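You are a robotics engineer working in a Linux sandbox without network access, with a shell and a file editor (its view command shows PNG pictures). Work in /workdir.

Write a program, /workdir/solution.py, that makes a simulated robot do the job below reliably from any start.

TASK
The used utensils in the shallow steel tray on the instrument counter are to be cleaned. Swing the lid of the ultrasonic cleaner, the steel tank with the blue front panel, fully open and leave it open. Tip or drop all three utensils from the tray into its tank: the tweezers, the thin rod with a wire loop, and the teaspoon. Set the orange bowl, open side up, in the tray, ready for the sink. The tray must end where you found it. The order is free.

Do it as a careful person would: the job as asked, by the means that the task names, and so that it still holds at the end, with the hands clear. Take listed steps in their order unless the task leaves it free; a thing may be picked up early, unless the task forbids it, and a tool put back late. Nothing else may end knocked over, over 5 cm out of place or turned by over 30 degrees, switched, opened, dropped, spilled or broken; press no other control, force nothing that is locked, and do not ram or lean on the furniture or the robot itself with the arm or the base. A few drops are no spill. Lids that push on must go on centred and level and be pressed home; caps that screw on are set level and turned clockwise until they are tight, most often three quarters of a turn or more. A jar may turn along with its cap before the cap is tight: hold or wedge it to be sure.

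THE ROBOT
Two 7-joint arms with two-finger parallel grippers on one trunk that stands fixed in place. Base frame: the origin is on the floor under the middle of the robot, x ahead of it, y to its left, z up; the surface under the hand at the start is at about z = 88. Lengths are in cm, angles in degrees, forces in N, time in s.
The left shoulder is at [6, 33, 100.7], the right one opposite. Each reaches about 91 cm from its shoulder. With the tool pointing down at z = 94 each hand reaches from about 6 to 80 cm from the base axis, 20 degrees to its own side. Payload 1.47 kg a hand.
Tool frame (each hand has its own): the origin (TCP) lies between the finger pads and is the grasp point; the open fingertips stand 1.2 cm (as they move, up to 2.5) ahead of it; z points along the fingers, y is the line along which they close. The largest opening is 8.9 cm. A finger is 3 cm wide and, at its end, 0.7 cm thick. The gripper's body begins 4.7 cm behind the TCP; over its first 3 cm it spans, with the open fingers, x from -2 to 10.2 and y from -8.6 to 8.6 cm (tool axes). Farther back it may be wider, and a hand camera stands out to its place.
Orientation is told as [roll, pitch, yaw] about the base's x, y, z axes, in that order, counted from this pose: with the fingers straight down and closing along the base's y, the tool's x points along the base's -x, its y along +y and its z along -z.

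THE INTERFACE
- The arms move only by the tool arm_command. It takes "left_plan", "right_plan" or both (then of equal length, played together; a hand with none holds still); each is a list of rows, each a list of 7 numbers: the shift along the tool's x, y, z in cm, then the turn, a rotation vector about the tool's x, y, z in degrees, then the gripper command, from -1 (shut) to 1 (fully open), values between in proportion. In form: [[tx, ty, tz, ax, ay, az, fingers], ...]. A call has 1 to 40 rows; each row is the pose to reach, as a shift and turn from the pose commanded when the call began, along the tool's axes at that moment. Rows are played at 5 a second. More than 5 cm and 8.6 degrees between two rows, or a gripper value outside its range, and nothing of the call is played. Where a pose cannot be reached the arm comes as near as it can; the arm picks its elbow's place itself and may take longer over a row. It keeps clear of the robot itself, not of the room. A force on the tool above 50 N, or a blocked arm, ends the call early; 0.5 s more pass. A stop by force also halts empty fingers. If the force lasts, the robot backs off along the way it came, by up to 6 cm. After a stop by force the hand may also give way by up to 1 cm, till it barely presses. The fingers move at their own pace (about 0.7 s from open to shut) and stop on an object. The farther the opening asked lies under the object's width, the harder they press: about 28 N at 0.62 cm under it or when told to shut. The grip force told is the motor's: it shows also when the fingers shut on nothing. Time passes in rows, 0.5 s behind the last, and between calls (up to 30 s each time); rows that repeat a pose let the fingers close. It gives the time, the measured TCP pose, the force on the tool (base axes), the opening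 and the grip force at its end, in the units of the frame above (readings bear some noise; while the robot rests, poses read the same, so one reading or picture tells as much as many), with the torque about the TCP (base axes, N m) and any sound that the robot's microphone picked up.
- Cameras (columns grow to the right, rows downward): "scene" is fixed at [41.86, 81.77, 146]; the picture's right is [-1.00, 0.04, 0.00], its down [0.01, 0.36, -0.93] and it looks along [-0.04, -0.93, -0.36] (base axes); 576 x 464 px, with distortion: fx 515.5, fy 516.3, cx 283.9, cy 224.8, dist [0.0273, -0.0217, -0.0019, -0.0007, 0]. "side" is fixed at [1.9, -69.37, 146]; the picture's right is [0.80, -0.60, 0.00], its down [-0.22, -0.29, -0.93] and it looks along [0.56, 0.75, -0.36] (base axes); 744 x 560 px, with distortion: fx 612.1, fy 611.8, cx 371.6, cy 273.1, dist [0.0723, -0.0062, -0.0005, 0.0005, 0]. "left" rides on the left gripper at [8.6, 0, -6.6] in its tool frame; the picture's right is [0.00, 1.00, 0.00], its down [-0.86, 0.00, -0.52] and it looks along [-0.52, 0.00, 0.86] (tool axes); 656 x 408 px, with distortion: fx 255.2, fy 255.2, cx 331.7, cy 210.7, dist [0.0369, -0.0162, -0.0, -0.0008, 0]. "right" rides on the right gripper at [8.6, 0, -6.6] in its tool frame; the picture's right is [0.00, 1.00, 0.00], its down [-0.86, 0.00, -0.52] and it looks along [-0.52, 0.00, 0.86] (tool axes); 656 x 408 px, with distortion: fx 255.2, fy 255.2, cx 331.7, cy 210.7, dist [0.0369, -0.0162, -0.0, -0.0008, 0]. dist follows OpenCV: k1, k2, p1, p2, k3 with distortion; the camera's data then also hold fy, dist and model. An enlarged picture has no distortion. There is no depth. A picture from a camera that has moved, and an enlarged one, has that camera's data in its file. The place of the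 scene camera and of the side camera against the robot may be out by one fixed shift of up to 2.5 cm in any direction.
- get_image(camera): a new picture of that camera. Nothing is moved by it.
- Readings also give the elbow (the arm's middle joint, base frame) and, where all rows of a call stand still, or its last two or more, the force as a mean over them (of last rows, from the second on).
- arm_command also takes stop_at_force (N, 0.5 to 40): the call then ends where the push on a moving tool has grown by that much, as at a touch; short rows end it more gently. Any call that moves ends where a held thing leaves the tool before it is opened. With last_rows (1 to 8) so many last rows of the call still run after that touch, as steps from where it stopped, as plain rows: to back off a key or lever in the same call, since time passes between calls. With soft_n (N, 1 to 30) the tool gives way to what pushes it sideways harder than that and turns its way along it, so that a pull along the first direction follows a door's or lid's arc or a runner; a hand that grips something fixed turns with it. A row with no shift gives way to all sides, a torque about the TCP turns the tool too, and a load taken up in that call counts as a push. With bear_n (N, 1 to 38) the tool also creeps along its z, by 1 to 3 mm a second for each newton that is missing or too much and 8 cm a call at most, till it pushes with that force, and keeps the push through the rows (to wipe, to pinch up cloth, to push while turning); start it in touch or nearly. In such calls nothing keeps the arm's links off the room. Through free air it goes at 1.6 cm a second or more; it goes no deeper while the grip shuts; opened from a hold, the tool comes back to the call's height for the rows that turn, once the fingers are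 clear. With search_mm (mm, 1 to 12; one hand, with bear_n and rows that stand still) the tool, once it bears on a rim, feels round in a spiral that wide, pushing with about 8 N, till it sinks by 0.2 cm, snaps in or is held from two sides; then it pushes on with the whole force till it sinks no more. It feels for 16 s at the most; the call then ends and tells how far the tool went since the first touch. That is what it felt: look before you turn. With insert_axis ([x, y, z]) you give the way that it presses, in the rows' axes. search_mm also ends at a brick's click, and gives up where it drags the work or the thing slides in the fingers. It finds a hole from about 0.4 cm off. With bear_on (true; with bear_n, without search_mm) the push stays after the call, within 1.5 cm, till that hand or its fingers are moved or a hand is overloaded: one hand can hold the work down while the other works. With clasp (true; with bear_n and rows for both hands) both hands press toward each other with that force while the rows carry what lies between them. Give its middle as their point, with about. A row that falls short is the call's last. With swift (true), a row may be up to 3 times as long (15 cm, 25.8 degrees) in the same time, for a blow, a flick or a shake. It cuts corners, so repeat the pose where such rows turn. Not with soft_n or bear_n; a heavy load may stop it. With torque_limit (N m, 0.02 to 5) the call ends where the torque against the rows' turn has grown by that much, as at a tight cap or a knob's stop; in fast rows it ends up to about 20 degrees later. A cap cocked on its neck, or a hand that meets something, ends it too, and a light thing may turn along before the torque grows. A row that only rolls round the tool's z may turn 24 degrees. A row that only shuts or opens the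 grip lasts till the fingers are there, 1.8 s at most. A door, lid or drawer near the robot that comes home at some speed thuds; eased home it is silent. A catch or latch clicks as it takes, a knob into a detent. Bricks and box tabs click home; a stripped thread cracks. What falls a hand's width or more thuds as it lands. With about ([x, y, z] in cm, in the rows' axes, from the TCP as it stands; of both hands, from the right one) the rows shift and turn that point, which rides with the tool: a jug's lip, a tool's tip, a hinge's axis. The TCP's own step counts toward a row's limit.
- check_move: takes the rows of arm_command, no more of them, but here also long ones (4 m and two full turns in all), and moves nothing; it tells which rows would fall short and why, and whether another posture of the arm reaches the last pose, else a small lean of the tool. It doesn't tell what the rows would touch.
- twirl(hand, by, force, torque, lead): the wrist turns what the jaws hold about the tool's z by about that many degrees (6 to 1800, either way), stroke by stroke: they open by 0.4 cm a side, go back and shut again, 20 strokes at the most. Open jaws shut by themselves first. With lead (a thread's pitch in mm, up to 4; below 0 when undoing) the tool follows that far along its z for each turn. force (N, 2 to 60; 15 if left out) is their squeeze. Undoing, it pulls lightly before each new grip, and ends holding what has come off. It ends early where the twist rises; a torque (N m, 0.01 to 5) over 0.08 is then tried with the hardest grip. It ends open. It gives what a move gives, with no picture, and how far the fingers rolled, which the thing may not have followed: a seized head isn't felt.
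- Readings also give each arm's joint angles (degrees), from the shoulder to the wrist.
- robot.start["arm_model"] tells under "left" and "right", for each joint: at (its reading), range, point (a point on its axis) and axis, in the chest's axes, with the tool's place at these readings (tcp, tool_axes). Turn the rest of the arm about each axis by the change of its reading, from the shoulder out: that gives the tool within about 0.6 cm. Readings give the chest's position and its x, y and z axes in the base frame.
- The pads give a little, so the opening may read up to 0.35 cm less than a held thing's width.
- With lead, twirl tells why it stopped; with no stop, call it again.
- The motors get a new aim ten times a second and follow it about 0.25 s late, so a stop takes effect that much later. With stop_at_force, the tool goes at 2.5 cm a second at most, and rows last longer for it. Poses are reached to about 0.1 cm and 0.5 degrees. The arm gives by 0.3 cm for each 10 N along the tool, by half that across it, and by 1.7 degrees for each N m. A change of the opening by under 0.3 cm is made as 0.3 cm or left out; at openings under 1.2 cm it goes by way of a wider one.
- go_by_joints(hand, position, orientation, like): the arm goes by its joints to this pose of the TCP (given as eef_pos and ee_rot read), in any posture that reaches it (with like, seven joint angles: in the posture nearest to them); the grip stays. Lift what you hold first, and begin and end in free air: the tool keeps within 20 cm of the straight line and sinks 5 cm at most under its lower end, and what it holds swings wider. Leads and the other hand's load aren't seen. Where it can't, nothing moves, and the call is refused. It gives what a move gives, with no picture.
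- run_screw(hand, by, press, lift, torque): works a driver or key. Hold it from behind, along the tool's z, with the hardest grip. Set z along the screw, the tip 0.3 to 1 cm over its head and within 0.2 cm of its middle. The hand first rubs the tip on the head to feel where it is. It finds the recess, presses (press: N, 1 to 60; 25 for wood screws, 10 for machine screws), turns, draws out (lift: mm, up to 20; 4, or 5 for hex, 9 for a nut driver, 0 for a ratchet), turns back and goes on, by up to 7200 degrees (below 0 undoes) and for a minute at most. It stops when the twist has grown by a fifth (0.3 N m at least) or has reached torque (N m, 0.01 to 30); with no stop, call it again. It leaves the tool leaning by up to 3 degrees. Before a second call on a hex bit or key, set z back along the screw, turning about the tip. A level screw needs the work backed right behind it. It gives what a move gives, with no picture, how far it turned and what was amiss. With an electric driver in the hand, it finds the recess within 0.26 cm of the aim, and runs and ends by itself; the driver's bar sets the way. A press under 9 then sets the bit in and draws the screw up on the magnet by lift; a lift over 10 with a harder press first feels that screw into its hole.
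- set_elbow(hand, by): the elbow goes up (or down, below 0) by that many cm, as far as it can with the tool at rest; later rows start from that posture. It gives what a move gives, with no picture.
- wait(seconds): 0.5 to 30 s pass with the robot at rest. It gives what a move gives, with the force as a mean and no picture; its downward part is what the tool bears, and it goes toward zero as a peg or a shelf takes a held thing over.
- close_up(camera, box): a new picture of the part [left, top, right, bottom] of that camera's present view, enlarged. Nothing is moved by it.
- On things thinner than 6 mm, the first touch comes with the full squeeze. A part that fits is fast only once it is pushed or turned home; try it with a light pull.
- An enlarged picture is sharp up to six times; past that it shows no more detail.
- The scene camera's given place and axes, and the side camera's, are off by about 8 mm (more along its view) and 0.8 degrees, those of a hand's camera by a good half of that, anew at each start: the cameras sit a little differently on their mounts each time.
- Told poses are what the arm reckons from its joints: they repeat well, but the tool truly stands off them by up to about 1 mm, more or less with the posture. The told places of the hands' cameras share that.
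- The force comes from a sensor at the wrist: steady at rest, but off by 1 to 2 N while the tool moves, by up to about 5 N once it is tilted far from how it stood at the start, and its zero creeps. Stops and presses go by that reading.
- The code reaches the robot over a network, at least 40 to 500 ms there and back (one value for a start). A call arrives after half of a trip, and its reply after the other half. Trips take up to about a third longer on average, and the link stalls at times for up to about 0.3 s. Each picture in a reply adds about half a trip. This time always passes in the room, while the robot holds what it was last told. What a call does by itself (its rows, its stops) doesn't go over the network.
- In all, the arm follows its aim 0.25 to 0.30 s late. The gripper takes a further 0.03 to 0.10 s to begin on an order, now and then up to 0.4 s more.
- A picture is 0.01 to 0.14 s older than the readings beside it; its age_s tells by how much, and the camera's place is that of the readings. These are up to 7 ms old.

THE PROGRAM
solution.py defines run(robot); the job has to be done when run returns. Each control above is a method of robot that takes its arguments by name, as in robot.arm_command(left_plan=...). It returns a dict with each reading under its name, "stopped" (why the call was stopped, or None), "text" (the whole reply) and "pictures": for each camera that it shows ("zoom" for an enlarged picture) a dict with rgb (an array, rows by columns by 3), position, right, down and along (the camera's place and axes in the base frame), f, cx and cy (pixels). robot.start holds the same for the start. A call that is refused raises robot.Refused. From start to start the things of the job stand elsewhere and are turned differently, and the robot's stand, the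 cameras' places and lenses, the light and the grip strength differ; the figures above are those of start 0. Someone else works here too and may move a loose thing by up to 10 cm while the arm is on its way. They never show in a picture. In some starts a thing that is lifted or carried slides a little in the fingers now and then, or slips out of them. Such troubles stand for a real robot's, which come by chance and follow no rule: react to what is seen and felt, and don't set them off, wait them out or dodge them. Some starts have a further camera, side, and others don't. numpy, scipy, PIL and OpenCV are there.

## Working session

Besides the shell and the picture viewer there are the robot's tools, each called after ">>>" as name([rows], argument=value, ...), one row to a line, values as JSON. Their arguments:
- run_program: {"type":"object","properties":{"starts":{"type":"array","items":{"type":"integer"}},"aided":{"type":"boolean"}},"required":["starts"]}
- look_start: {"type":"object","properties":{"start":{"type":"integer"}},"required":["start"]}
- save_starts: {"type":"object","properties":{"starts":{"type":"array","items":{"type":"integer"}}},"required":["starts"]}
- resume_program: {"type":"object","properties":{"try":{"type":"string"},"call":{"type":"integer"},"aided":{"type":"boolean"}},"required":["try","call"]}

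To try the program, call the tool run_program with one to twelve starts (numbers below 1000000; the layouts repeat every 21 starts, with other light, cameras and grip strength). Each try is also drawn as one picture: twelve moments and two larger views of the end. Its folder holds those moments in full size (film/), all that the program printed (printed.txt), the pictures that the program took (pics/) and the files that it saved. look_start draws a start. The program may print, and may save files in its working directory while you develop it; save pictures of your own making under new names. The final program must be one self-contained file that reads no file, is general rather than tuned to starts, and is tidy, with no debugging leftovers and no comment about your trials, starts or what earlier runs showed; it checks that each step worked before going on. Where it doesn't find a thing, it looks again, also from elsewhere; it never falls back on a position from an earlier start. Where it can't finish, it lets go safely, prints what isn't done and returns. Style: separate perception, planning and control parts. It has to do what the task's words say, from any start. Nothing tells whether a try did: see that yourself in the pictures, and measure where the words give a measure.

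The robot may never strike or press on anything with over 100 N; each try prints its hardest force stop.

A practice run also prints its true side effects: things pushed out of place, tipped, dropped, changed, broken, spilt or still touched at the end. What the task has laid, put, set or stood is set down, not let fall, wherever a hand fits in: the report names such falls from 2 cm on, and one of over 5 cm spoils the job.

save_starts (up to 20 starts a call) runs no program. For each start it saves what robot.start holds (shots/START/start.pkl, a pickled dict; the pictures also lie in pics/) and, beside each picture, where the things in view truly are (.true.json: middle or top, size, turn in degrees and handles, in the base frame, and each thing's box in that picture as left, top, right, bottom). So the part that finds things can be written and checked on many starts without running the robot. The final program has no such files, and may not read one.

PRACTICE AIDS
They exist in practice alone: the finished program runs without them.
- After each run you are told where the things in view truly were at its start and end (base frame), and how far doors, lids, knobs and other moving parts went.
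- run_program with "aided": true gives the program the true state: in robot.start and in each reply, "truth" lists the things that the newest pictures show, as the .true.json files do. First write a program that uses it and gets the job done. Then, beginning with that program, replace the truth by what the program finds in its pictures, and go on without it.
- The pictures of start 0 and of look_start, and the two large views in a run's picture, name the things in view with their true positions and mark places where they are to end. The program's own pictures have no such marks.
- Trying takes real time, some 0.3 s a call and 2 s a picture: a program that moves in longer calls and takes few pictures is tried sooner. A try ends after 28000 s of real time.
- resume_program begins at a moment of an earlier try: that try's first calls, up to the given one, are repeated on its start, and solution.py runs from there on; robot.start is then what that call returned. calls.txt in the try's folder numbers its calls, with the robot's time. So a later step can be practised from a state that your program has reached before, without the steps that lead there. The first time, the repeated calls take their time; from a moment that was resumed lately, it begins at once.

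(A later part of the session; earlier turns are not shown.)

```bash
cd /workdir; cat src/40_planning.py
```

```text
# ======================================================================================
# Planning
# ======================================================================================

def azimuth(hand, point):
    return bearing(point - SHOULDER[hand])


def wrist_roll(hand, pose):
    """The last joint's angle, roughly: 0 with the camera facing away from the shoulder."""
    return wrap(split_axes(pose.R)[0] - azimuth(hand, pose.backed(WRIST_BACK).p) - 180)


def reach_margin(hand, pose):
    """By how much the arm could stretch farther; negative where it can't take the pose."""
    if abs(wrist_roll(hand, pose)) > 158:
        return -1.0
    flange = pose.backed(WRIST_BACK).p - SHOULDER[hand]
    along = flange @ pose.R[:, 2]
    aside = norm(flange - along * pose.R[:, 2])
    return ARM_SPAN - float(np.hypot(along, aside - WRIST_ASIDE))


def interpolate(hand, start, goal, step, step_angle):
    """Poses from start (left out) to goal; the wrist rolls the way that its range allows."""
    yaws, tilts = [], []
    for pose in (start, goal):
        yaws.append(azimuth(hand, pose.backed(WRIST_BACK).p) + 180 + wrist_roll(hand, pose))
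        tilts.append(split_axes(pose.R)[1])
    angle = np.hypot(yaws[1] - yaws[0], norm(tilts[1] - tilts[0]))
    count = int(np.ceil(max(norm(goal.p - start.p) / step, angle / step_angle, 1e-6)))
    return [Pose(start.p + s * (goal.p - start.p),
                 turn(tilts[0] + s * (tilts[1] - tilts[0]), 1.0)
                 @ tool_axes(yaws[0] + s * (yaws[1] - yaws[0])))
            for s in np.arange(1, count + 1) / count]


def densify(hand, start, waypoints, step=3.0, step_angle=15.0):
    poses = []
    for goal in waypoints:
        if norm(goal.p - start.p) > 1e-6 or goal.angle_to(start) > 1e-4:
            poses += interpolate(hand, start, goal, step, step_angle)
        start = goal
    return poses or [start]


def clearance(poses, points, solids):
    """Least distance from the solids of tool-frame points as they are taken through the poses."""
    cloud = np.vstack([pose.out(points) for pose in poses])
    return min(solid.distance(cloud) for solid in solids)


CABINET = Solid([(CABINET_X, 200, -200, 200, HEADROOM_Z, 300)])
COUNTER = Solid([(0, 200, -200, 200, 0, COUNTER_Z)])


def ways_out(pose, level):
    """Short ways from a pose into freer air: up to a level, and back from under the cabinet."""
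    ways = {}
    for z, x in product((0.0, level, 116.0, 126.0), (np.inf, 36.0, 30.0)):
        up = pose.at_height(max(z, pose.p[2]))
        back = up.shifted([min(0.0, x - up.p[0]), 0, 0])
        ways[tuple(back.p.round(1))] = [up, back]
    return list(ways.values())


def route_length(start, route):
    return sum(norm(b.p - a.p) + 0.2 * a.angle_to(b) for a, b in zip([start] + route, route))


def plan_route(hand, start, goal, points, solids):
    """The shortest of some routes to the goal that keeps the given tool-frame points clear of the solids."""
    routes = []
    for out, back in product(ways_out(start, goal.p[2]), ways_out(goal, start.p[2])):
        for turning in ([], [Pose(out[-1].p, goal.R)], [Pose(back[-1].p, start.R)]):
            routes.append(out + turning + back[::-1] + [goal])
    wanted = min(2.5, clearance([start, goal], points, solids) - 0.1)
    best, best_room = None, -np.inf
    for route in sorted(routes, key=lambda route: route_length(start, route)):
        poses = densify(hand, start, route)
        room = clearance(poses, points, solids) + min(0.0, min(reach_margin(hand, pose) for pose in poses) - 1.0)
        if room >= wanted:
            return route
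        if room > best_room:
            best, best_room = route, room
    return best if best_room > min(0.3, wanted - 0.5) else None


def rest_pose(hand):
    return Pose([36, 38 * np.sign(SHOULDER[hand][1]), 126], tool_axes(180, 45, 0))


# ---- The lid: one hand lifts it by the knob, the other pushes it on from below -------

HANDOVER_ANGLE = 40.0
KNOB_GAP = 5.5
KNOB_IN_TOOL = np.array([-0.4, 0.0, 1.3])
PUSH_RADIUS = 13.0


class KnobHold:
    def __init__(self, cleaner, hand, swerve, tilt):
        self.cleaner, self.hand, self.swerve, self.tilt = cleaner, hand, swerve, tilt
        shut = cleaner.lid_frame(0)
        knob = shut.out(Cleaner.KNOB)
        heading = azimuth(hand, knob) + swerve
        R = tool_axes(heading + 180, tilt, heading)
        self.on_lid = shut.inverse() * Pose(knob - R @ KNOB_IN_TOOL, R)

    def on(self, cleaner):
        return KnobHold(cleaner, self.hand, self.swerve, self.tilt)

    def pose(self, angle):
        return self.cleaner.lid_frame(angle) * self.on_lid


class LidPush:
    def __init__(self, cleaner, hand, swerve, tilt, aside):
        self.cleaner, self.hand, self.swerve, self.tilt, self.aside = cleaner, hand, swerve, tilt, aside
        heading = azimuth(hand, cleaner.lid_frame(60).out([-PUSH_RADIUS, aside, 0])) + swerve
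        self.R = tool_axes(heading + 180, tilt, heading)

    def on(self, cleaner):
        return LidPush(cleaner, self.hand, self.swerve, self.tilt, self.aside)

    def pose(self, angle, short=0.0):
        """The shut fingertips against the lid's underside, or that much short of it."""
        lid = self.cleaner.lid_frame(angle)
        pose = Pose(lid.out([-PUSH_RADIUS, self.aside, 0]), self.R).backed(fingertip(0))
        local = lid.into(pose.out(finger_points(0)))
        under = (local[:, 0] > Cleaner.LID[0]) & (np.abs(local[:, 1]) < Cleaner.LID[3])
        return pose.shifted((Cleaner.LID[4] - short - local[under, 2].max()) * lid.R[:, 2])

    def entry(self):
        inside = self.pose(HANDOVER_ANGLE, short=1.5)
        return [inside.backed(distance) for distance in (10.0, 5.0, 0.0)]

    def exit(self, pose):
        """Back from the lid, then tipping down without a turn aside, which would wind up the wrist."""
        away, heading = pose.backed(10), bearing(self.R[:, 2])
        return [away, Pose(away.p, tool_axes(heading + 180, 45, heading))]


def angle_reached(move, pose):
    """The lid's angle at which a knob hold or a push comes nearest to the pose."""
    return min(np.arange(0, Cleaner.OPEN_ANGLE + 10, 0.5), key=lambda angle: norm(move.pose(angle).p - pose.p))


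def plan_lid(cleaner):
    """Pairs of a knob hold and a push by the other hand, the most promising first."""
    fixed = [cleaner.body(), CABINET]
    holds, pushes = [], []
    for hand, swerve, tilt in product(HANDS, (0, -15, 15), (45, 55, 65)):
        hold = KnobHold(cleaner, hand, swerve, tilt)
        poses = [hold.pose(0), hold.pose(HANDOVER_ANGLE), hold.pose(HANDOVER_ANGLE).backed(4)]
        reach = min(reach_margin(hand, pose) for pose in poses)
        room = min(clearance(poses, palm_points(KNOB_GAP), fixed),
                   clearance(poses[:1], palm_points(KNOB_GAP), [cleaner.lid(0)]))
        if reach > 1.5 and room > 1.0:
            holds.append((0.3 * min(reach, 8) + min(room, 3) - 0.05 * abs(swerve) - 0.03 * tilt, hold))
    angles = np.arange(HANDOVER_ANGLE, Cleaner.OPEN_ANGLE + 1, 15)
    for hand, swerve, tilt, aside in product(HANDS, (0, -15, 15, -30, 30), (65, 75), (-9, -6, 6, 9)):
        push = LidPush(cleaner, hand, swerve, tilt, aside)
        poses = [push.pose(angle) for angle in angles]
        reach = min(reach_margin(hand, pose) for pose in poses)
        room = min(clearance(poses + push.entry(), hand_points(0), fixed),
                   2 * clearance(push.entry(), hand_points(0), [cleaner.lid(HANDOVER_ANGLE)]),
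                   *(clearance([pose], palm_points(0), [cleaner.lid(angle)])
                     for pose, angle in zip(poses, angles)))
        facing = push.R[:, 2] @ cleaner.lid_frame(HANDOVER_ANGLE).R[:, 2]
        if reach > 1.5 and room > 1.0:
            pushes.append((0.3 * min(reach, 8) + min(room, 3) - 0.05 * abs(swerve)
                           + 6 * min(facing, 0.15), push))
    pairs = []
    for (hold_score, hold), (push_score, push) in product(holds, pushes):
        if hold.hand != push.hand:
            pairs.append((hold_score + push_score, hold, push))
    pairs.sort(key=lambda pair: -pair[0])
    ranked = []
    for score, hold, push in pairs[:150]:
        holder = hand_solid(hold.pose(HANDOVER_ANGLE), KNOB_GAP)
        room = clearance(push.entry(), hand_points(0), [holder])
        if room > 1.5:
            ranked.append((score + min(room, 5), hold, push))
    return [(hold, push) for _, hold, push in sorted(ranked, key=lambda pair: -pair[0])]


# ---- The utensils --------------------------------------------------------------------

POOR_PINCH = -0.6            # below this score a utensil is better drawn away from a wall first
OVER_RIM = 2.6               # how high a utensil is carried over the tank's rim


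class Pinch:
    """A pose with the fingertips on the floor to both sides of a utensil; the pads overlap it by the bite."""

    def __init__(self, utensil, pose, gap, bite, score):
        self.utensil, self.pose, self.gap, self.bite, self.score = utensil, pose, gap, bite, score

    def on(self, utensil):
        """The same pinch on a better estimate of the utensil."""
        pose = utensil.pose * self.utensil.pose.inverse() * self.pose
        return Pinch(utensil, pose, self.gap, self.bite, self.score)

    def lookout(self):
        """A pose above it from which the fingers don't hide the utensil."""
        return self.pose.backed(9).shifted(-2.8 * self.pose.R[:, 0])

    def jaws(self):
        """The space between the fingers."""
        tip = fingertip(self.gap)
        return Solid([(-PAD_HALF_WIDTH, PAD_HALF_WIDTH, -self.gap / 2, self.gap / 2, tip - 4, tip)], self.pose)


def possible_pinches(utensil, pitch):
    """Pinches at its holds, leaning across it by various angles and along it by the pitch."""
    for along, flip, lean, play, offset in product(Utensil.HOLDS[utensil.kind], (0, 180), (0, -6, 6, -12, 12, -20, 20, -26, 26),
                                                   (1.6, 1.0, 0.65), (0, -0.15, 0.15)):
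        width, height = utensil.contact(along)
        gap = round(max(1.25, width + play), 2)
        R = turn(utensil.pose.R[:, 1], pitch) @ tool_axes(utensil.pose.yaw + flip, lean, utensil.pose.yaw + 90)
        slant = np.sin(np.radians(lean))
        tips = (gap / 2 + 0.72) * abs(slant)
        place = [along, offset + (height - tips) * slant, tips + PAD_HALF_WIDTH * abs(np.sin(np.radians(pitch)))]
        bite = height - tips - width / 2 * abs(slant)
        score = -0.04 * abs(along) - 0.006 * abs(lean) - 0.02 * abs(pitch) - 0.1 * play + 3 * min(bite - 0.3, 0)
        if bite >= 0.1:
            yield Pinch(utensil, Pose(utensil.pose.out(place), R).backed(fingertip(gap)), gap, bite, score), (gap - width) / 2 - abs(offset)


def plan_pinch(hand, utensil, neighbours, low, tall, failed):
    """The pinch with most room that isn't like the failed ones. Fingers may graze the neighbours and
    the low solids but never straddle the latter; tall solids need a wider berth."""
    def points_near(solids):
        points = np.vstack([[[0, 0, 0]]] + [solid.edge_points(0.4) for solid in solids])
        return points[np.argsort(np.linalg.norm(points - utensil.pose.p, axis=1))[:500]]

    walls, others = points_near(low), points_near([neighbour.solid() for neighbour in neighbours])
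    best = None
    for pitch in (0, 20, -20):
        for pinch, play in possible_pinches(utensil, pitch):
            pose = pinch.pose
            pinch.score -= 0.002 * max(0.0, abs(wrist_roll(hand, pose)) - 60)
            if (best and pinch.score + min(play, 0.5) < best.score) or reach_margin(hand, pose) < 1.5:
                continue
            if pinch.jaws().distance(walls) < 0.35:
                continue
            beside = min(play, hand_solid(pose, pinch.gap).distance(np.vstack([walls, others])))
            berth = clearance([pose, pose.backed(4.5), pinch.lookout()], palm_points(pinch.gap), tall)
            pinch.score += (min(beside, 0.5) + 2 * min(beside, 0.1) - 0.2 + 0.5 * min(berth - 1.8, 0)
                            - 0.8 * (pinch.jaws().distance(others) < 0)
                            - 0.6 * sum(np.exp(-norm(pose.p - miss.p) - pose.angle_to(miss) / 20) for miss in failed))
            if berth > 0.5 and (best is None or pinch.score > best.score):
                best = pinch
        if best and best.score > -0.5:
            break
    return best


def plan_drag(hand, utensil, low, tall):
    """For a utensil that lies too near a wall to be pinched: a route that sets an edge of the shut
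    fingertips on or behind it, and the stroke that draws it away. None without such a wall or route."""
    place, top = utensil.pose.p, utensil.height(0.0)
    lacks = {solid: need - solid.distance([place + UP]) for solids, need in ((low, 2.3), (tall, 6.3)) for solid in solids}
    wall = max(lacks, key=lacks.get)
    if lacks[wall] < 0 or place[2] > COUNTER_Z + Tray.HEIGHT:
        return None
    away = max((direction(wall.pose.yaw + angle) for angle in (0, 90, 180, 270)),
               key=lambda way: wall.distance([place + UP + 0.1 * way]))
    for short, lean, yaw in product(np.arange(-0.9, 0.4, 0.15), (0, 25, 37, 45), (0, 180, 90, 270)):
        R = tool_axes(bearing(away) + yaw, lean, bearing(-away))
        claw = min(finger_points(0) @ R.T, key=lambda point: point @ (UP + 0.05 * away))
        hover = Pose(place + (short - claw @ away) * away + (top + 0.3 - claw[2]) * UP, R)
        route = [hover.shifted(0.5 * away).backed(6), hover.shifted(0.5 * away), hover]
        poses = densify(hand, route[0], route[1:] + [hover.raised(-0.5)], 1.0)
        if (clearance(poses, finger_points(0), low + tall) > 0.1
                and clearance(poses, palm_points(0), low + tall + [COUNTER]) > 0.2
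                and reach_margin(hand, hover) > 1.5):
            return route + [hover.shifted(-0.2 * away)], min(lacks[wall] + 1.5, 3.5) * away
    return None


def plan_drop(hand, cleaner, held_points):
    """Two poses that hold the utensil lengthwise and clear of the walls: just over the tank, and low in it."""
    solids = [cleaner.body(), cleaner.lid(), CABINET]
    middle = held_points.mean(axis=0)
    best, best_score = None, -np.inf
    for flip, tilt, forward, depth in product((90, -90), (0, 12, 24), (0, -1, -2), (3.5, 2.0)):
        target = cleaner.pose.out([forward, 0, Cleaner.HEIGHT - depth])
        R = tool_axes(cleaner.pose.yaw + flip, tilt, azimuth(hand, target))
        inside = Pose(target - R @ middle, R)
        over = inside.raised(COUNTER_Z + Cleaner.HEIGHT + OVER_RIM - inside.out(held_points)[:, 2].min())
        poses = [over] + densify(hand, over, [inside], 4.0)
        reach = min(reach_margin(hand, pose) for pose in poses)
        room = min(clearance(poses, hand_points(3.0), solids), clearance(poses, held_points, solids) - 2)
        score = (min(room, 2.5) + 0.3 * min(reach, 6) + 0.3 * depth - 0.02 * tilt
                 - 0.01 * abs(wrist_roll(hand, inside)))
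        if reach > 1.0 and room > 0.5 and score > best_score:
            best, best_score = (over, inside), score
    return best


def utensil_hand(cleaner):
    """The hand that reaches into the tank without passing over the open lid."""
    def ease(hand):
        way = cleaner.pose.p - SHOULDER[hand]
        return direction(bearing(way)) @ cleaner.pose.R[:, 0] - norm(way) / 40
    return max(HANDS, key=ease)


# ---- The tray ------------------------------------------------------------------------

def plan_slide(tray, home, low, tall):
    """A hand, and its poses astride one of the tray's walls where the tray is and where it belongs."""
    goal = Pose.upright(*home.pose.p, tray.pose.yaw + wrap(home.pose.yaw - tray.pose.yaw, 180))
    best, best_score = None, -np.inf
    for hand, side, flip in product(HANDS, (0, 90, 180, 270), (90, -90)):
        half = Tray.HALF_WIDTH if side % 180 else Tray.HALF_LENGTH
        on_tray = Pose((half - Tray.WALL / 2) * direction(side) + UP, tool_axes(side + flip)).backed(fingertip(0))
        poses = [tray.pose * on_tray, goal * on_tray]
        room = min(clearance(poses, hand_points(RIM_GAP), tall), 2 * clearance(poses[:1], hand_points(RIM_GAP), low))
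        score = min(room, 5) - 0.02 * max(abs(wrist_roll(hand, pose)) for pose in poses)
        if room > 0.8 and min(reach_margin(hand, pose) for pose in poses) > 1.5 and score > best_score:
            best, best_score = (hand, *poses), score
    return best


# ---- The bowl ------------------------------------------------------------------------

RIM_GAP = 3.6
RIM_BITE = 2.0               # how far the fingertips reach down past the rim
RIM_SLOPE = 12.0
CARRY_HEIGHT = 4.0           # of the bowl's foot over the counter


class RimHold:
    """The hand astride the bowl's wall, on the side of it that has the given bearing."""

    def __init__(self, hand, side, flip):
        self.hand = hand
        rim = (Bowl.RADIUS - 0.15) * direction(side) + Bowl.HEIGHT * UP
        self.on_bowl = Pose(rim, tool_axes(side + flip, RIM_SLOPE, side + 180)).backed(fingertip(0) - RIM_BITE)

    def pose(self, bowl_pose):
        return bowl_pose * self.on_bowl


def plan_bowl(bowl, tray, tall):
    """The hold with most room, both where the bowl stands and in the tray."""
    best, best_score = None, -np.inf
    for hand, side, flip in product(HANDS, range(0, 360, 15), (90, -90)):
        hold = RimHold(hand, side, flip)
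        poses = [hold.pose(bowl.pose), hold.pose(Pose(tray.pose.p))]
        if min(reach_margin(hand, pose.raised(up)) for pose in poses for up in (0, 10)) < 1.5:
            continue
        room = min(clearance(densify(hand, poses[0], poses[1:]) + poses[:1], hand_points(RIM_GAP), tall),
                   3 + clearance(poses[:1], finger_points(RIM_GAP), [tray.walls()]))
        score = (min(room, 6) - 0.02 * max(abs(wrist_roll(hand, pose)) for pose in poses)
                 - 0.05 * abs(bowl.pose.p[1] - SHOULDER[hand][1]) - 0.5 * direction(side)[0])
        if room > 0.8 and score > best_score:
            best, best_score = hold, score
    return best


def plan_carry(bowl, tray, tall):
    """Poses of the bowl on a low way from where it stands to over the tray's middle."""
    z = COUNTER_Z + max(CARRY_HEIGHT, bowl.pose.p[2] - COUNTER_Z + 2)
    start, goal = Pose(bowl.pose.p).at_height(z), Pose(tray.pose.p).at_height(COUNTER_Z + CARRY_HEIGHT)
    corner = np.array([goal.p[0], start.p[1], goal.p[2]])
    middle = (start.p + goal.p) / 2
    best, best_room = None, -np.inf
    for via in (middle, (middle + corner) / 2, corner):
        places = np.vstack([np.linspace(start.p, via, 8)[1:], np.linspace(via, goal.p, 8)])
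        room = min(2.0, clearance([Pose(place) for place in places], BOWL_POINTS, tall))
        if room > best_room:
            best, best_room = [start, Pose(via), goal], room
    return best


# ---- Places to look from -------------------------------------------------------------

SURVEY_JOINTS = [42, -50, 0, 127, -22, 63, 30]


def survey_pose(hand, aside=16.0, z=126.0):
    """Looking ahead and down over the whole counter."""
    side = np.sign(SHOULDER[hand][1])
    return Pose([36, aside * side, z], tool_axes(180 - 14 * side, 45, -14 * side))


def plan_views(hand, target, height, yaws, tall):
    """For each yaw that allows it, a pose with the fingers down and the target in plain sight."""
    poses = []
    for yaw in yaws:
        for z in (height, height + 5, height + 10):
            pose = Pose(target + z * UP + (6.2 - 0.38 * z) * direction(yaw), tool_axes(yaw))
            sight = np.linspace(pose.out(CAMERA_IN_TOOL.p), target + UP, 30)
            if (reach_margin(hand, pose) > 1.5 and clearance([pose], hand_points(MAX_GAP), tall) > 1.5
                    and min(solid.distance(sight) for solid in tall) > 0.3):
                poses.append(pose)
                break
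    return poses


def plan_overhead(hand, spot, tall):
    """A pose with the camera high over the spot, looking about straight down; None if there is none."""
    for z, tilt, swerve in product((130, 135), (31, 42), (0, 25, -25)):
        heading = azimuth(hand, spot) + swerve
        R = tool_axes(heading + 180, tilt, heading)
        pose = Pose([*spot[:2], z] - R @ CAMERA_IN_TOOL.p, R)
        if reach_margin(hand, pose) > 1.5 and clearance([pose], hand_points(MAX_GAP), tall) > 2.0:
            return pose
    return None


def search_spots(tray, cleaner, slipped_at):
    """Places on the counter from over which to look for a lost utensil, the likeliest first."""
    between = (tray.pose.p + cleaner.pose.p) / 2
    spots = [between + [0, aside, 0] for aside in (0, 18, -18)] + [tray.pose.p + [0, aside, 0] for aside in (12, -12)]
    if slipped_at is not None:
        spots.insert(0, Pose(slipped_at).at_height(COUNTER_Z).p)
    for spot in spots:
        while cleaner.body().distance([spot + UP]) < 3 and norm(tray.pose.p - spot) > 1:
            spot += direction(bearing(tray.pose.p - spot))
    return spots


def easy_yaws(hand, target, base):
    """Yaws along and across the base yaw, those along it first, each pair by the wrist's ease."""
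    def strain(yaw):
        return abs(wrist_roll(hand, Pose(target, tool_axes(yaw))))
    return [yaw for offset in (0, 90, 45, 135) for yaw in sorted((base + offset, base + offset + 180), key=strain)]
```

```bash
cd /workdir; sed -n 1,300p src/60_job.py
```

```text
# ======================================================================================
# The job
# ======================================================================================

UTENSIL_WEIGHT = 1.2         # N; more than this in the fingers is not a utensil alone


class Job:
    """What is known of the things so far, and the steps of the work."""

    def __init__(self, robot):
        self.arms = Arms(robot)
        self.eyes = Eyes(robot, self.arms)
        self.first_views = {hand: self.eyes.view(hand, robot.start["pictures"][hand]) for hand in HANDS}
        self.cleaner = self.tray = self.tray_home = self.bowl = None
        self.in_tank = []                      # kinds of the utensils that are in the tank
        self.failed_pinches = []               # poses at which the fingers caught no utensil
        self.phantoms = []                     # utensils that a nearer look didn't bear out
        self.slipped_at = None                 # where a utensil last left the fingers on its way
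        self.searches = 0                      # for a missing utensil, in vain
        self.drags = 0
        self.lid_open = self.tray_empty = self.bowl_set = False
        self.failures = Counter()

    # ---- Getting about ---------------------------------------------------------------

    def tall(self):
        return [CABINET] + ([self.cleaner.body(), self.cleaner.lid()] if self.cleaner else [])

    def low(self):
        return ([self.tray.walls()] if self.tray else []) + ([self.bowl.solid()] if self.bowl else [])

    def travel(self, hand, goal, gap=None, held=np.zeros((0, 3)), step=3.5):
        """Takes the hand, and the points that it holds, round all that is known to be in the way."""
        arms = self.arms
        if gap is not None and gap < arms.asked_gap[hand] - 0.05:
            arms.grip(hand, gap)
        solids = self.tall() + self.low() + [COUNTER, hand_solid(arms.pose(other(hand)), arms.gap(other(hand)))]
        points = np.vstack([hand_points(round(arms.gap(hand), 1)), held])
        route = plan_route(hand, arms.pose(hand), goal, points, solids)
        if route is None:
            raise Trouble(f"there is no free way for the {hand} hand")
        arms.move(hand, route, step)
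        if gap is not None and gap > arms.asked_gap[hand] + 0.05:
            arms.grip(hand, gap)

    def park(self, hand):
        pose, rest = self.arms.pose(hand), rest_pose(hand)
        if norm(pose.p - rest.p) > 1.0 or pose.angle_to(rest) > 4.0:
            self.travel(hand, rest)

    def make_way_for(self, hand):
        """Parks the other hand, and unwinds this hand's wrist if it needs that."""
        self.park(other(hand))
        if self.arms.wrist_is_wound_up(hand):
            with suppress(Trouble):
                self.park(hand)
            self.arms.swing(hand, survey_pose(hand), SURVEY_JOINTS)

    def let_go(self, hand, gap):
        """Opens the fingers that far and draws them back."""
        self.arms.grip(hand, gap)
        self.arms.move(hand, [self.arms.pose(hand).backed(6)], 1.2)

    def views_of(self, hand, target, height, base_yaw, points=None):
        """Pictures of a place from one side after another; enlarged to the points, if given."""
        self.make_way_for(hand)
        for pose in plan_views(hand, target, height, easy_yaws(hand, target, base_yaw), self.tall()):
            self.travel(hand, pose, MAX_GAP)
            yield self.eyes.look(hand) if points is None else self.eyes.look_closely(hand, points)

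    # ---- Finding the things ----------------------------------------------------------

    def overview(self, *place):
        """A picture of the whole counter by each hand."""
        views = []
        for hand in HANDS:
            self.make_way_for(hand)
            self.travel(hand, survey_pose(hand, *place), MAX_GAP)
            views.append(self.eyes.look(hand))
        return views

    def survey(self):
        """Looks over the counter with both hands, from further places while anything is missing."""
        views = []
        for hand in HANDS:
            try:
                self.arms.swing(hand, survey_pose(hand), SURVEY_JOINTS)
            except Trouble:
                self.travel(hand, survey_pose(hand))
            self.arms.grip(hand, MAX_GAP)
            pair = [self.eyes.look(hand)] + [view for view in [self.first_views[hand]] if view.gap > MAX_GAP - 0.1]
            self.eyes.calibrate(hand, pair)
            views += pair
        for aside, z in ((26, 124), (12, 130), (None, None)):
            self.cleaner = self.cleaner or find_cleaner(views) or find_cleaner(views[-2:])
            self.tray = self.tray_home = self.tray or find_tray(views)
            self.bowl = self.bowl or (self.tray and find_bowl(views, self.tray))
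            if (self.cleaner and self.tray and self.bowl) or aside is None:
                break
            views += self.overview(aside, z)
        if not (self.cleaner and self.tray):
            raise Trouble("the cleaner or the tray wasn't found")

    # ---- The lid ---------------------------------------------------------------------

    def open_lid(self):
        if self.cleaner.lid_angle > 0 and self.check_lid():
            return
        plans = plan_lid(self.cleaner)
        if not plans:
            raise Trouble("the lid is out of reach")
        hold, push = plans[min(self.failures[self.open_lid] // 2 * 3, len(plans) - 1)]
        self.make_way_for(push.hand)
        self.make_way_for(hold.hand)
        try:
            self.take_knob(hold)
            self.hand_over(hold.on(self.cleaner), push.on(self.cleaner))
            self.push_open(push.on(self.cleaner))
        except Trouble:
            self.leave_lid(hold.on(self.cleaner), push.on(self.cleaner))
            if not self.check_lid():
                raise
        else:
            if not self.check_lid():
                raise Trouble("the lid fell shut")

    def take_knob(self, hold):
        hand = hold.hand
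        for _ in range(3):
            self.travel(hand, hold.on(self.cleaner).pose(0).backed(7), KNOB_GAP)
            seen = find_knob(self.eyes.look(hand), self.cleaner)
            if seen is None:
                raise Trouble("the knob isn't where it was")
            shift, self.cleaner = norm(seen.pose.p - self.cleaner.pose.p), seen
            if shift < 1.0:
                break
        hold = hold.on(self.cleaner)
        self.arms.move(hand, [hold.pose(0).backed(6.5)])
        if self.arms.feel(hand, [hold.pose(0)], 6):
            raise Trouble("the hand met something on its way to the knob")
        if abs(self.arms.grip(hand, 0) - 2 * Cleaner.KNOB_RADIUS) > 0.6:
            raise Trouble("the fingers missed the knob")

    def hand_over(self, hold, push):
        """Lifts the lid by its knob, then lets it rest on the other hand's fingers."""
        arms = self.arms
        self.cleaner.lid_angle = HANDOVER_ANGLE
        arms.move(hold.hand, [hold.pose(angle) for angle in np.arange(4, HANDOVER_ANGLE + 1, 4)])
        entry = push.entry()
        self.travel(push.hand, entry[0], 0)
        if not arms.holding(hold.hand):
            raise Dropped("the knob slipped out of the fingers")
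        arms.feel(push.hand, entry[1:] + [push.pose(HANDOVER_ANGLE, 0.2)], 4)
        if norm(arms.pose(push.hand).p - push.pose(HANDOVER_ANGLE, 0.2).p) > 2.0:
            raise Trouble("the fingers didn't get under the lid")
        arms.grip(hold.hand, KNOB_GAP)
        arms.move(hold.hand, [arms.pose(hold.hand).backed(5)])
        self.park(hold.hand)

    def push_open(self, push):
        """Pushes the lid on till it is felt to stand at its stop."""
        arms, hand = self.arms, push.hand
        arms.feel(hand, [push.pose(angle) for angle in np.arange(HANDOVER_ANGLE + 5, 96, 5)], 12)
        for force in (2.5, 5.0):
            if angle_reached(push, arms.pose(hand)) < 90:
                break
            if not arms.feel(hand, [push.pose(Cleaner.OPEN_ANGLE + 6)], force, 0.1):
                break
            if angle_reached(push, arms.pose(hand)) > Cleaner.OPEN_ANGLE - 2.5:
                self.cleaner.lid_angle = Cleaner.OPEN_ANGLE
                arms.move(hand, push.exit(arms.pose(hand)))
                return
        raise Trouble("the lid wasn't felt at its stop")

    def leave_lid(self, hold, push):
        """Takes both hands off the lid, letting it down as far as they can."""
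        arms = self.arms
        pusher, angle = arms.pose(push.hand), angle_reached(push, arms.pose(push.hand))
        if norm(push.pose(angle).p - pusher.p) < 12 and pusher.angle_to(push.pose(angle)) < 5:
            arms.feel(push.hand, [push.pose(a) for a in np.arange(angle, HANDOVER_ANGLE, -5)] + push.entry()[:1], 8)
        if arms.holding(hold.hand):
            angles = np.append(np.arange(angle_reached(hold, arms.pose(hold.hand)), 0, -4), 0)
            arms.feel(hold.hand, [hold.pose(a) for a in angles], 10)
        if arms.asked_gap[hold.hand] == 0 or norm(arms.pose(hold.hand).p - hold.pose(0).p) < 6:
            self.let_go(hold.hand, KNOB_GAP)

    def check_lid(self):
        """Looks with both hands off the lid, which then either lies shut or leans on its stop."""
        views = self.overview()
        self.cleaner = find_cleaner(views) or find_tank(views, self.cleaner)
        self.lid_open = self.cleaner.lid_angle > 0
        return self.lid_open

    # ---- The utensils ----------------------------------------------------------------

    def missing(self):
        return [kind for kind in Utensil.PARTS if kind not in self.in_tank]

    def clear_utensil(self):
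        hand = utensil_hand(self.cleaner)
        found = self.look_in_tray(hand) or self.search_counter(hand)
        if found:
            self.move_utensil(hand, found)
        elif not self.search_tank(hand):
            self.searches += 1
            raise Trouble("a utensil is nowhere to be seen")

    def check_tray(self):
        hand = utensil_hand(self.cleaner)
        found = self.look_in_tray(hand)
        self.tray_empty = not found
        if found:
            self.move_utensil(hand, found)

    def look_in_tray(self, hand):
        """The utensils that lie in the tray; looks from further sides if it sees none that is missing."""
        found, views = [], []
        for view in islice(self.views_of(hand, self.tray.pose.p, 18, self.tray.pose.yaw, self.tray.walls().edge_points(5)), 3):
            views.append(view)
            tray = find_tray(views, self.tray) or find_tray([self.eyes.look(hand)])
            if tray and not tray.is_near(self.tray):
                self.tray = tray
                raise Trouble("the tray isn't where it was")
            self.tray = tray or self.tray
            found = find_utensils(Utensil.PARTS, views, self.tray.pose.p, 12, self.tray.level, self.tray.holds)
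            if len(self.in_tank) >= len(Utensil.PARTS) or any(utensil.kind in self.missing() for utensil in found):
                break
        return found

    def look_from_above(self, hand, spot):
        """Brings the camera over the spot; tells whether it could."""
        pose = plan_overhead(hand, spot, self.tall())
        if pose:
            self.make_way_for(hand)
            self.travel(hand, pose, MAX_GAP)
        return pose is not None

    def search_counter(self, hand):
        """Looks for the missing utensils on the counter and on the tank's rim, from one place after another."""
        cleaner = self.cleaner
        rim = cleaner.pose.p + Cleaner.HEIGHT * UP
        for spot in search_spots(self.tray, cleaner, self.slipped_at):
            if not self.look_from_above(hand, spot):
                continue
            view = self.eyes.look_closely(hand, spot + ring(15, 0))
            for solid in [cleaner.body()] + ([self.bowl.solid()] if self.bowl else []):
                view.blank_out(solid)
            found = find_utensils(self.missing(), [view], spot, 22, self.tray.level,
                                  lambda point: cleaner.body().distance([point + UP]) > 0, self.phantoms)
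            if not found:
                view = self.eyes.look_closely(hand, rim + ring(17, 0))
                found = find_utensils(self.missing(), [view], rim, 20, lambda point: rim[2], cleaner.rim_bears, self.phantoms)
            if found:
                return found
        return []

    def search_tank(self, hand):
        """Tells whether a missing utensil has fallen into the tank by itself."""
        floor = self.cleaner.pose.p + Cleaner.TANK_FLOOR * UP
        if not self.look_from_above(hand, floor):
            return False
        view = self.eyes.look_closely(hand, floor + ring(13, 0))
        found = find_utensils(Utensil.PARTS, [view], floor, 15, lambda point: floor[2], self.cleaner.holds)
        fallen = [utensil.kind for utensil in found if utensil.kind in self.missing()]
        self.in_tank += fallen
        return bool(fallen)

    def move_utensil(self, hand, found):
        """Takes the one that is easiest to get at into the tank."""
        wanted = [utensil for utensil in found if utensil.kind in self.missing()] or found
        pinches = [plan_pinch(hand, utensil, [u for u in found if u is not utensil], self.low(), self.tall(), self.failed_pinches)
                   for utensil in wanted]
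        pinch = max(filter(None, pinches), key=lambda pinch: pinch.score, default=None)
        if (pinch is None or pinch.score < POOR_PINCH) and any(self.drag_utensil(hand, utensil) for utensil in wanted):
            return
        if pinch is None:
            self.phantoms += wanted
            raise Trouble("no utensil can be reached")
        pinch = self.aim_pinch(hand, pinch)
        try:
            self.take_utensil(hand, pinch)
            self.drop_utensil(hand, pinch)
        except Trouble:
            self.give_up_pinch(hand, pinch)
            raise

    def drag_utensil(self, hand, utensil):
        """Draws it away from a wall under the fingertips; tells whether there was need and a way."""
        plan = self.drags < 8 and plan_drag(hand, utensil, self.low(), self.tall())
        if not plan:
            return False
        arms, (route, stroke) = self.arms, plan
        self.drags += 1
        self.travel(hand, route[0], 0)
        arms.feel(hand, route[1:], 3)
        if norm(arms.pose(hand).p - route[-1].p) < 0.8:
            on_top = arms.feel(hand, [arms.pose(hand).raised(-0.15 - utensil.height(0.0))], 2, 0.1)
```

```bash
cd /workdir; sed -n 300,520p src/60_job.py; cat src/dev_tail.py
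```

```text
            on_top = arms.feel(hand, [arms.pose(hand).raised(-0.15 - utensil.height(0.0))], 2, 0.1)
            pressing = arms.pose(hand).raised(-0.15 * on_top)
            arms.feel(hand, [pressing, pressing.shifted(stroke)], 14, 0.3)
            arms.move(hand, [arms.pose(hand).raised(1.5)], 1.2)
        self.slipped_at = utensil.pose.p + stroke
        arms.move(hand, [arms.pose(hand).backed(5)], 1.2)
        return True

    def aim_pinch(self, hand, pinch):
        self.travel(hand, pinch.lookout(), pinch.gap)
        seen = follow_utensil(self.eyes.look_closely(hand, pinch.utensil.solid().edge_points(5)), pinch.utensil)
        if seen is None:
            self.failed_pinches.append(pinch.pose)
            self.phantoms.append(pinch.utensil)
            raise Trouble(f"the {pinch.utensil.kind} isn't where it was")
        return pinch.on(seen)

    def take_utensil(self, hand, pinch):
        """Feels for the floor, shuts the fingers and weighs what they have caught."""
        arms, kind = self.arms, pinch.utensil.kind
        arms.move(hand, [pinch.pose.backed(4.5)], 1.5)
        unloaded = arms.load(hand)
        self.failed_pinches.append(pinch.pose)
        if not arms.feel(hand, [pinch.pose.backed(0.4)], 4):
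            on_rim = pinch.pose.p[2] > COUNTER_Z + Cleaner.HEIGHT
            arms.feel(hand, [pinch.pose.raised(0.0 if on_rim else -0.5)], 3, 0.1)
        if arms.pose(hand).p[2] > pinch.pose.p[2] + max(pinch.bite, 0.3):
            raise Trouble(f"a finger came down on something beside the {kind}")
        arms.move(hand, [arms.pose(hand).raised(0.07)])
        arms.grip(hand, 0)
        pinch.pose = arms.pose(hand)
        if not arms.holding(hand):
            raise Trouble(f"the fingers missed the {kind}")
        arms.move(hand, [pinch.pose.backed(1.5)], 0.5)
        if arms.load(hand) - unloaded > UTENSIL_WEIGHT:
            raise Trouble(f"the fingers caught something heavier than the {kind}")
        self.failed_pinches.pop()

    def drop_utensil(self, hand, pinch):
        """Carries it over the tank and lets it go below the rim."""
        arms, kind = self.arms, pinch.utensil.kind
        held = pinch.pose.into(pinch.utensil.solid().edge_points(2))
        arms.move(hand, [pinch.pose.backed(4.5)], 1.0)
        for _ in range(2):
            planned_for, plan = self.cleaner, plan_drop(hand, self.cleaner, held)
            if plan is None:
                raise Trouble("the tank is out of reach")
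            over, inside = plan
            self.travel(hand, over, held=held, step=2.5)
            self.cleaner = find_tank([self.eyes.look(hand)], self.cleaner)
            if self.cleaner.pose is planned_for.pose:
                break
        if arms.holding(hand) and arms.feel(hand, [inside], 4) and arms.pose(hand).p[2] > inside.p[2] + 2.0:
            self.lid_open = False
            raise Trouble(f"the {kind} met something over the tank")
        if not arms.holding(hand):
            raise Dropped(f"the {kind} slipped out of the fingers")
        arms.grip(hand, 3.0)
        self.in_tank.append(kind)
        arms.move(hand, [over])

    def give_up_pinch(self, hand, pinch):
        """Lays back what the fingers still hold, and frees them."""
        arms = self.arms
        if norm(arms.pose(hand).p - pinch.pose.p) > 6:
            arms.move(hand, [arms.pose(hand).raised(4 * (arms.pose(hand).p[2] < 112))])
            if not arms.holding(hand):
                self.slipped_at = arms.pose(hand).p
                return
            self.travel(hand, pinch.pose.backed(4.5), held=pinch.pose.into(pinch.utensil.solid().edge_points(2)), step=2.5)
        if arms.holding(hand):
            with suppress(Dropped):
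                arms.feel(hand, [pinch.pose], 4)
        self.let_go(hand, pinch.gap)

    # ---- The tray --------------------------------------------------------------------

    def look_for_tray(self, hand):
        views = list(islice(self.views_of(hand, self.tray.pose.p, 24, self.tray.pose.yaw), 2))
        self.tray = (views and find_tray(views, self.tray)) or self.tray

    def slide_tray_home(self):
        self.look_for_tray(utensil_hand(self.cleaner))
        if self.tray.is_near(self.tray_home):
            return
        plan = plan_slide(self.tray, self.tray_home, [self.bowl.solid() if self.bowl else CABINET], self.tall())
        if plan is None:
            raise Trouble("the tray is out of reach")
        arms, (hand, start, goal) = self.arms, plan
        self.make_way_for(hand)
        self.travel(hand, start.backed(7), RIM_GAP)
        try:
            if not arms.feel(hand, [start], 3) and 0.15 < arms.grip(hand, 0) < 1.0:
                arms.feel(hand, [goal], 8)
        finally:
            self.let_go(hand, RIM_GAP)
        self.look_for_tray(hand)
        self.bowl_set = False
        if not self.tray.is_near(self.tray_home):
            raise Trouble("the tray isn't back in its place")

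    # ---- The bowl --------------------------------------------------------------------

    def look_for_bowl(self):
        """Finds the bowl, and the tray with it, first where the bowl was and then round about."""
        for place in ([self.bowl.pose.p] if self.bowl else []) + [self.tray.pose.p + [0, y, 0] for y in (20, 0, -20)]:
            hand = min(HANDS, key=lambda hand: norm(place - SHOULDER[hand]) - 10 * (hand == "left"))
            views = []
            for view in islice(self.views_of(hand, place, 22, 90), 3):
                views.append(view)
                bowl = find_bowl(views, self.tray) if len(views) > 1 else None
                if bowl:
                    self.bowl = bowl
                    if self.tray.holds(bowl.pose.p):
                        self.tray = find_tray(views, self.tray) or self.tray
                    return
        raise Trouble("the bowl wasn't found")

    def bowl_stands_in_tray(self):
        return self.bowl.tilt < 8 and self.tray.holds(self.bowl.pose.p, 4.6)

    def set_bowl(self):
        self.look_for_bowl()
        if not self.bowl_stands_in_tray():
            self.carry_bowl(self.take_bowl())
            self.look_for_bowl()
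        self.bowl_set = self.bowl_stands_in_tray()
        if not self.bowl_set:
            raise Trouble("the bowl doesn't stand in the tray")

    def take_bowl(self):
        arms = self.arms
        for _ in range(5):
            hold = plan_bowl(self.bowl, self.tray, self.tall())
            if hold is None:
                raise Trouble("the bowl is out of reach")
            self.make_way_for(hold.hand)
            if all(self.bowl_stays(hold, distance) for distance in (9.0, 3.5)):
                break
        else:
            raise Trouble("the bowl doesn't stay in one place")
        pose = hold.pose(self.bowl.pose)
        arms.feel(hold.hand, [pose.backed(3.3), pose], 3)
        if norm(arms.pose(hold.hand).p - pose.p) > 0.8 or not 0.2 < arms.grip(hold.hand, 0) < 1.5:
            self.let_go(hold.hand, RIM_GAP)
            raise Trouble("the fingers missed the bowl's rim")
        return hold

    def bowl_stays(self, hold, distance):
        """Comes that near to the hold and tells whether the bowl is still where it was."""
        pose = hold.pose(self.bowl.pose).backed(distance)
        if distance > 5:
            self.travel(hold.hand, pose, RIM_GAP)
        else:
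            self.arms.move(hold.hand, [pose], 1.5)
        seen = follow_bowl(self.eyes.look(hold.hand), self.bowl)
        if seen and norm(seen.pose.p - self.bowl.pose.p) < 0.7:
            self.bowl = seen
            return True
        self.bowl = seen or self.bowl
        self.arms.move(hold.hand, [pose.raised(6)])
        self.look_for_bowl()
        return False

    def carry_bowl(self, hold):
        """Carries it low, sets it down by feel and lets it go."""
        arms, hand = self.arms, hold.hand
        way = plan_carry(self.bowl, self.tray, self.tall())
        try:
            arms.move(hand, [hold.pose(way[0])], 0.7)
            arms.move(hand, [hold.pose(pose) for pose in way[1:]], 2.0)
            if not arms.holding(hand):
                raise Dropped("the bowl slipped out of the fingers")
        finally:
            if arms.holding(hand):
                floor = hold.pose(Pose([0, 0, COUNTER_Z])).p[2]
                with suppress(Dropped):
                    arms.feel(hand, [arms.pose(hand).at_height(floor - 0.5)], 2.5, 0.2)
            self.bowl = Bowl(Pose((arms.pose(hand) * hold.on_bowl.inverse()).p).at_height(COUNTER_Z))
            self.let_go(hand, RIM_GAP)

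    # ---- The whole -------------------------------------------------------------------

    def agenda(self):
        """The steps in their order: each with whether it is due, and how often it may fail."""
        found = self.cleaner and self.tray
        return [(self.survey, not found, 2),
                (self.open_lid, found and not self.lid_open, 6),
                (self.clear_utensil, self.lid_open and len(self.in_tank) < len(Utensil.PARTS) and self.searches < 2, 16),
                (self.check_tray, self.lid_open and not self.tray_empty, 2),
                (self.slide_tray_home, found and not self.tray.is_near(self.tray_home), 3),
                (self.set_bowl, self.lid_open and not self.bowl_set, 7)]

    def undone(self):
        return (["the lid isn't open"] * (not self.lid_open)
                + [f"the {kind} isn't known to be in the tank" for kind in self.missing()[:max(0, 3 - len(self.in_tank))]]
                + ["the tray isn't known to be empty"] * (not self.tray_empty)
                + ["the bowl isn't in the tray"] * (not self.bowl_set)
                + ["the tray isn't where it was found"] * bool(self.tray and not self.tray.is_near(self.tray_home)))

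    def do(self):
        while steps := [step for step, due, limit in self.agenda() if due and self.failures[step] < limit]:
            try:
                steps[0]()
            except Trouble as trouble:
                self.failures[steps[0]] += 1
                print(f"A step failed: {trouble}.")
        for hand in HANDS:
            with suppress(Trouble):
                self.park(hand)
        print("Not done: " + "; ".join(self.undone()) + "." if self.undone() else "Done.")


def run(robot):
    Job(robot).do()


import pickle as _pk
_logf=open('log.txt','w');_shots=[];_T={}
def log(*a):
    print(*[np.round(x,2) if isinstance(x,np.ndarray) else x for x in a],file=_logf,flush=True)
class _Spy:
    def __init__(s,r): s._r=r;s.start=r.start;s.Refused=r.Refused;s.n=0;s.T={}; s._t(r.start)
    def _t(s,l):
        for t in l.get('truth',[]):
            _T[t['name']]=t
            if not any(k in t['name'] for k in('used','teaspoon','bowl','jug','lid')) and t['name']!='ultrasonic cleaner': continue
            v=(t['centre'],t.get('yaw'),t.get('tilt'),t.get('now'))
            o=s.T.get(t['name'])
            if o is None or np.abs(np.subtract(o[0],v[0])).max()>0.15 or np.abs(np.subtract([x or 0 for x in o[1:]],[x or 0 for x in v[1:]])).max()>1.5:
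                s.T[t['name']]=v;log('      truth',t['name'],*v)
    def __getattr__(s,k):
        f=getattr(s._r,k)
        def g(**kw):
            l=f(**kw);s.n+=1
            if k in('arm_command','go_by_joints','set_elbow','wait'):
                for h in HANDS:
                    if h+'_plan' in kw or kw.get('hand')==h or k=='wait':
                        log(f'  #{s.n}',l['t'],h[0],len(kw.get(h+'_plan',[])),l[h+'_eef_pos'],[round(a) for a in l[h+'_ee_rot']],'F',l[h+'_ft_force'],*(['T',l[h+'_wrist_torque']] if k=='wait' else []),'g',l[h+'_finger_gap'],'q',[round(q) for q in l[h+'_joint angles']],(l['stopped'] or '')[:75],*[(a[:40],str(l[a])[:60]) for a in l if not a.startswith(('left_','right_','chest','left j','right j','stopped')) and a not in('t','text','pictures','truth','stopped','arm_model')])
            else: log(f'  #{s.n}',k,*kw.values())
            s._t(l)
            return l
        return g
_view=Eyes.view
def _v(s,hand,picture):
    import inspect
    v=_view(s,hand,picture);tag='/'.join(f.function for f in inspect.stack()[1:5] if f.function not in('look','look_closely','views_of','persist','do','run','<module>'))
    _shots.append(dict(tag=tag,hand=hand,pic=picture,p=v.tool.p,R=v.tool.R,gap=v.gap,truth=dict(_T),n=s.robot.n));return v
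Eyes.view=_v
def _show(x):
    if isinstance(x,list): return [_show(y) for y in x]
    if hasattr(x,'pose') and isinstance(x.pose,Pose): return (getattr(x,'kind',type(x).__name__),x.pose.p.round(2).tolist(),round(x.pose.yaw,1),*([round(x.tilt)] if hasattr(x,'tilt') else []))
    return x
def _wrap(name):
    f=globals()[name]
    def g(*a,**k):
        r=f(*a,**k);log('SEE',name,_show(r),np.round(getattr(g,'debug',()),2) if name!='find_cleaner' else np.round(getattr(g,'debug',())[:2],2));return r
    globals()[name]=g
NAMES={'tweezers':'used tweezers','rod':'used extractor','teaspoon':'teaspoon'}
if TRUE_SPOON:
    _cand=utensil_candidates
    def utensil_candidates(kind,views,middle,reach,z,yaws,allowed=None):
        c=_T[NAMES[kind]];p=Pose.upright(*c['centre'][:2],z,c['yaw'])
        return [(1.0,Utensil(kind,p))] if c['centre'][2]<93 and allowed(p) else []
for _n in('find_cleaner','find_knob','find_tray','find_bowl','follow_bowl','find_utensils','follow_utensil','find_tank'): _wrap(_n)
_pd=plan_drag
def plan_drag(*a):
    r=_pd(*a);log('PLAN drag',_show(a[1]),r and (r[0][-1].p.round(1).tolist(),round(split_axes(r[0][-1].R)[0]),round(norm(split_axes(r[0][-1].R)[1])),r[1].round(1).tolist()));return r
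_print=print
def print(*a,**k):
    _print(*a,**k)
    if 'file' not in k: log('SAY',*a)
if DROP=='wall':
    _drop=Job.drop_utensil;_dropped=set()
    def _d(s,hand,pinch):
        u=pinch.utensil;a=s.arms
        if u.kind in _dropped: return _drop(s,hand,pinch)
        _dropped.add(u.kind);rng=np.random.default_rng(int(a.robot.start['pictures']['left']['rgb'].sum())+len(_dropped))
        a.move(hand,[pinch.pose.backed(4.5)],1.0);T=s.tray.pose;side=np.sign(T.into(u.pose.p)[1])
        for side in (side,-side):
            d=rng.uniform(0.4,1.2)+0.5*(u.kind=='teaspoon');yaw=u.pose.yaw+wrap(T.yaw-u.pose.yaw,180)
            g=Pose.upright(*T.out([rng.uniform(-2,2),side*(6.2-d),2.8]),yaw)*u.pose.inverse()*pinch.pose
            if clearance([g],hand_points(2.0),s.tall())>0.8: break
        a.move(hand,[g],1.5);a.grip(hand,2.0);a.move(hand,[g.backed(6)]);a.grip(hand,0);log('DEV drop',u.kind,a.pose(hand).p)
        raise Dropped('dev drop')
    Job.drop_utensil=_d
elif DROP:
    _travel=Job.travel;_dropped=set();_drop=Job.drop_utensil;_now=[None]
    def _d(s,hand,pinch):
        _now[0]=pinch.utensil.kind
        try: _drop(s,hand,pinch)
        finally: _now[0]=None
    Job.drop_utensil=_d
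    def _tr(s,hand,goal,gap=None,held=np.zeros((0,3)),step=3.5):
        if len(held) and _now[0] and _now[0] not in _dropped:
            _dropped.add(_now[0]);a=s.arms
            rng=np.random.default_rng(int(a.robot.start['pictures']['left']['rgb'].sum())+len(_dropped))
            route=plan_route(hand,a.pose(hand),goal,np.vstack([hand_points(1.0),held]),s.tall()+s.low()+[COUNTER])
            poses=densify(hand,a.pose(hand),route,1.0,90)
            k=int(len(poses)*rng.uniform(*DROP))
            a.move(hand,poses[:k+1]);a.grip(hand,2.0);a.grip(hand,0);log('DEV drop',_now[0],a.pose(hand).p)
            raise Dropped('dev drop')
        _travel(s,hand,goal,gap,held,step)
    Job.travel=_tr
_run=run
def run(robot):
    try: _run(_Spy(robot))
    finally: _pk.dump(_shots,open('shots.pkl','wb'))
```

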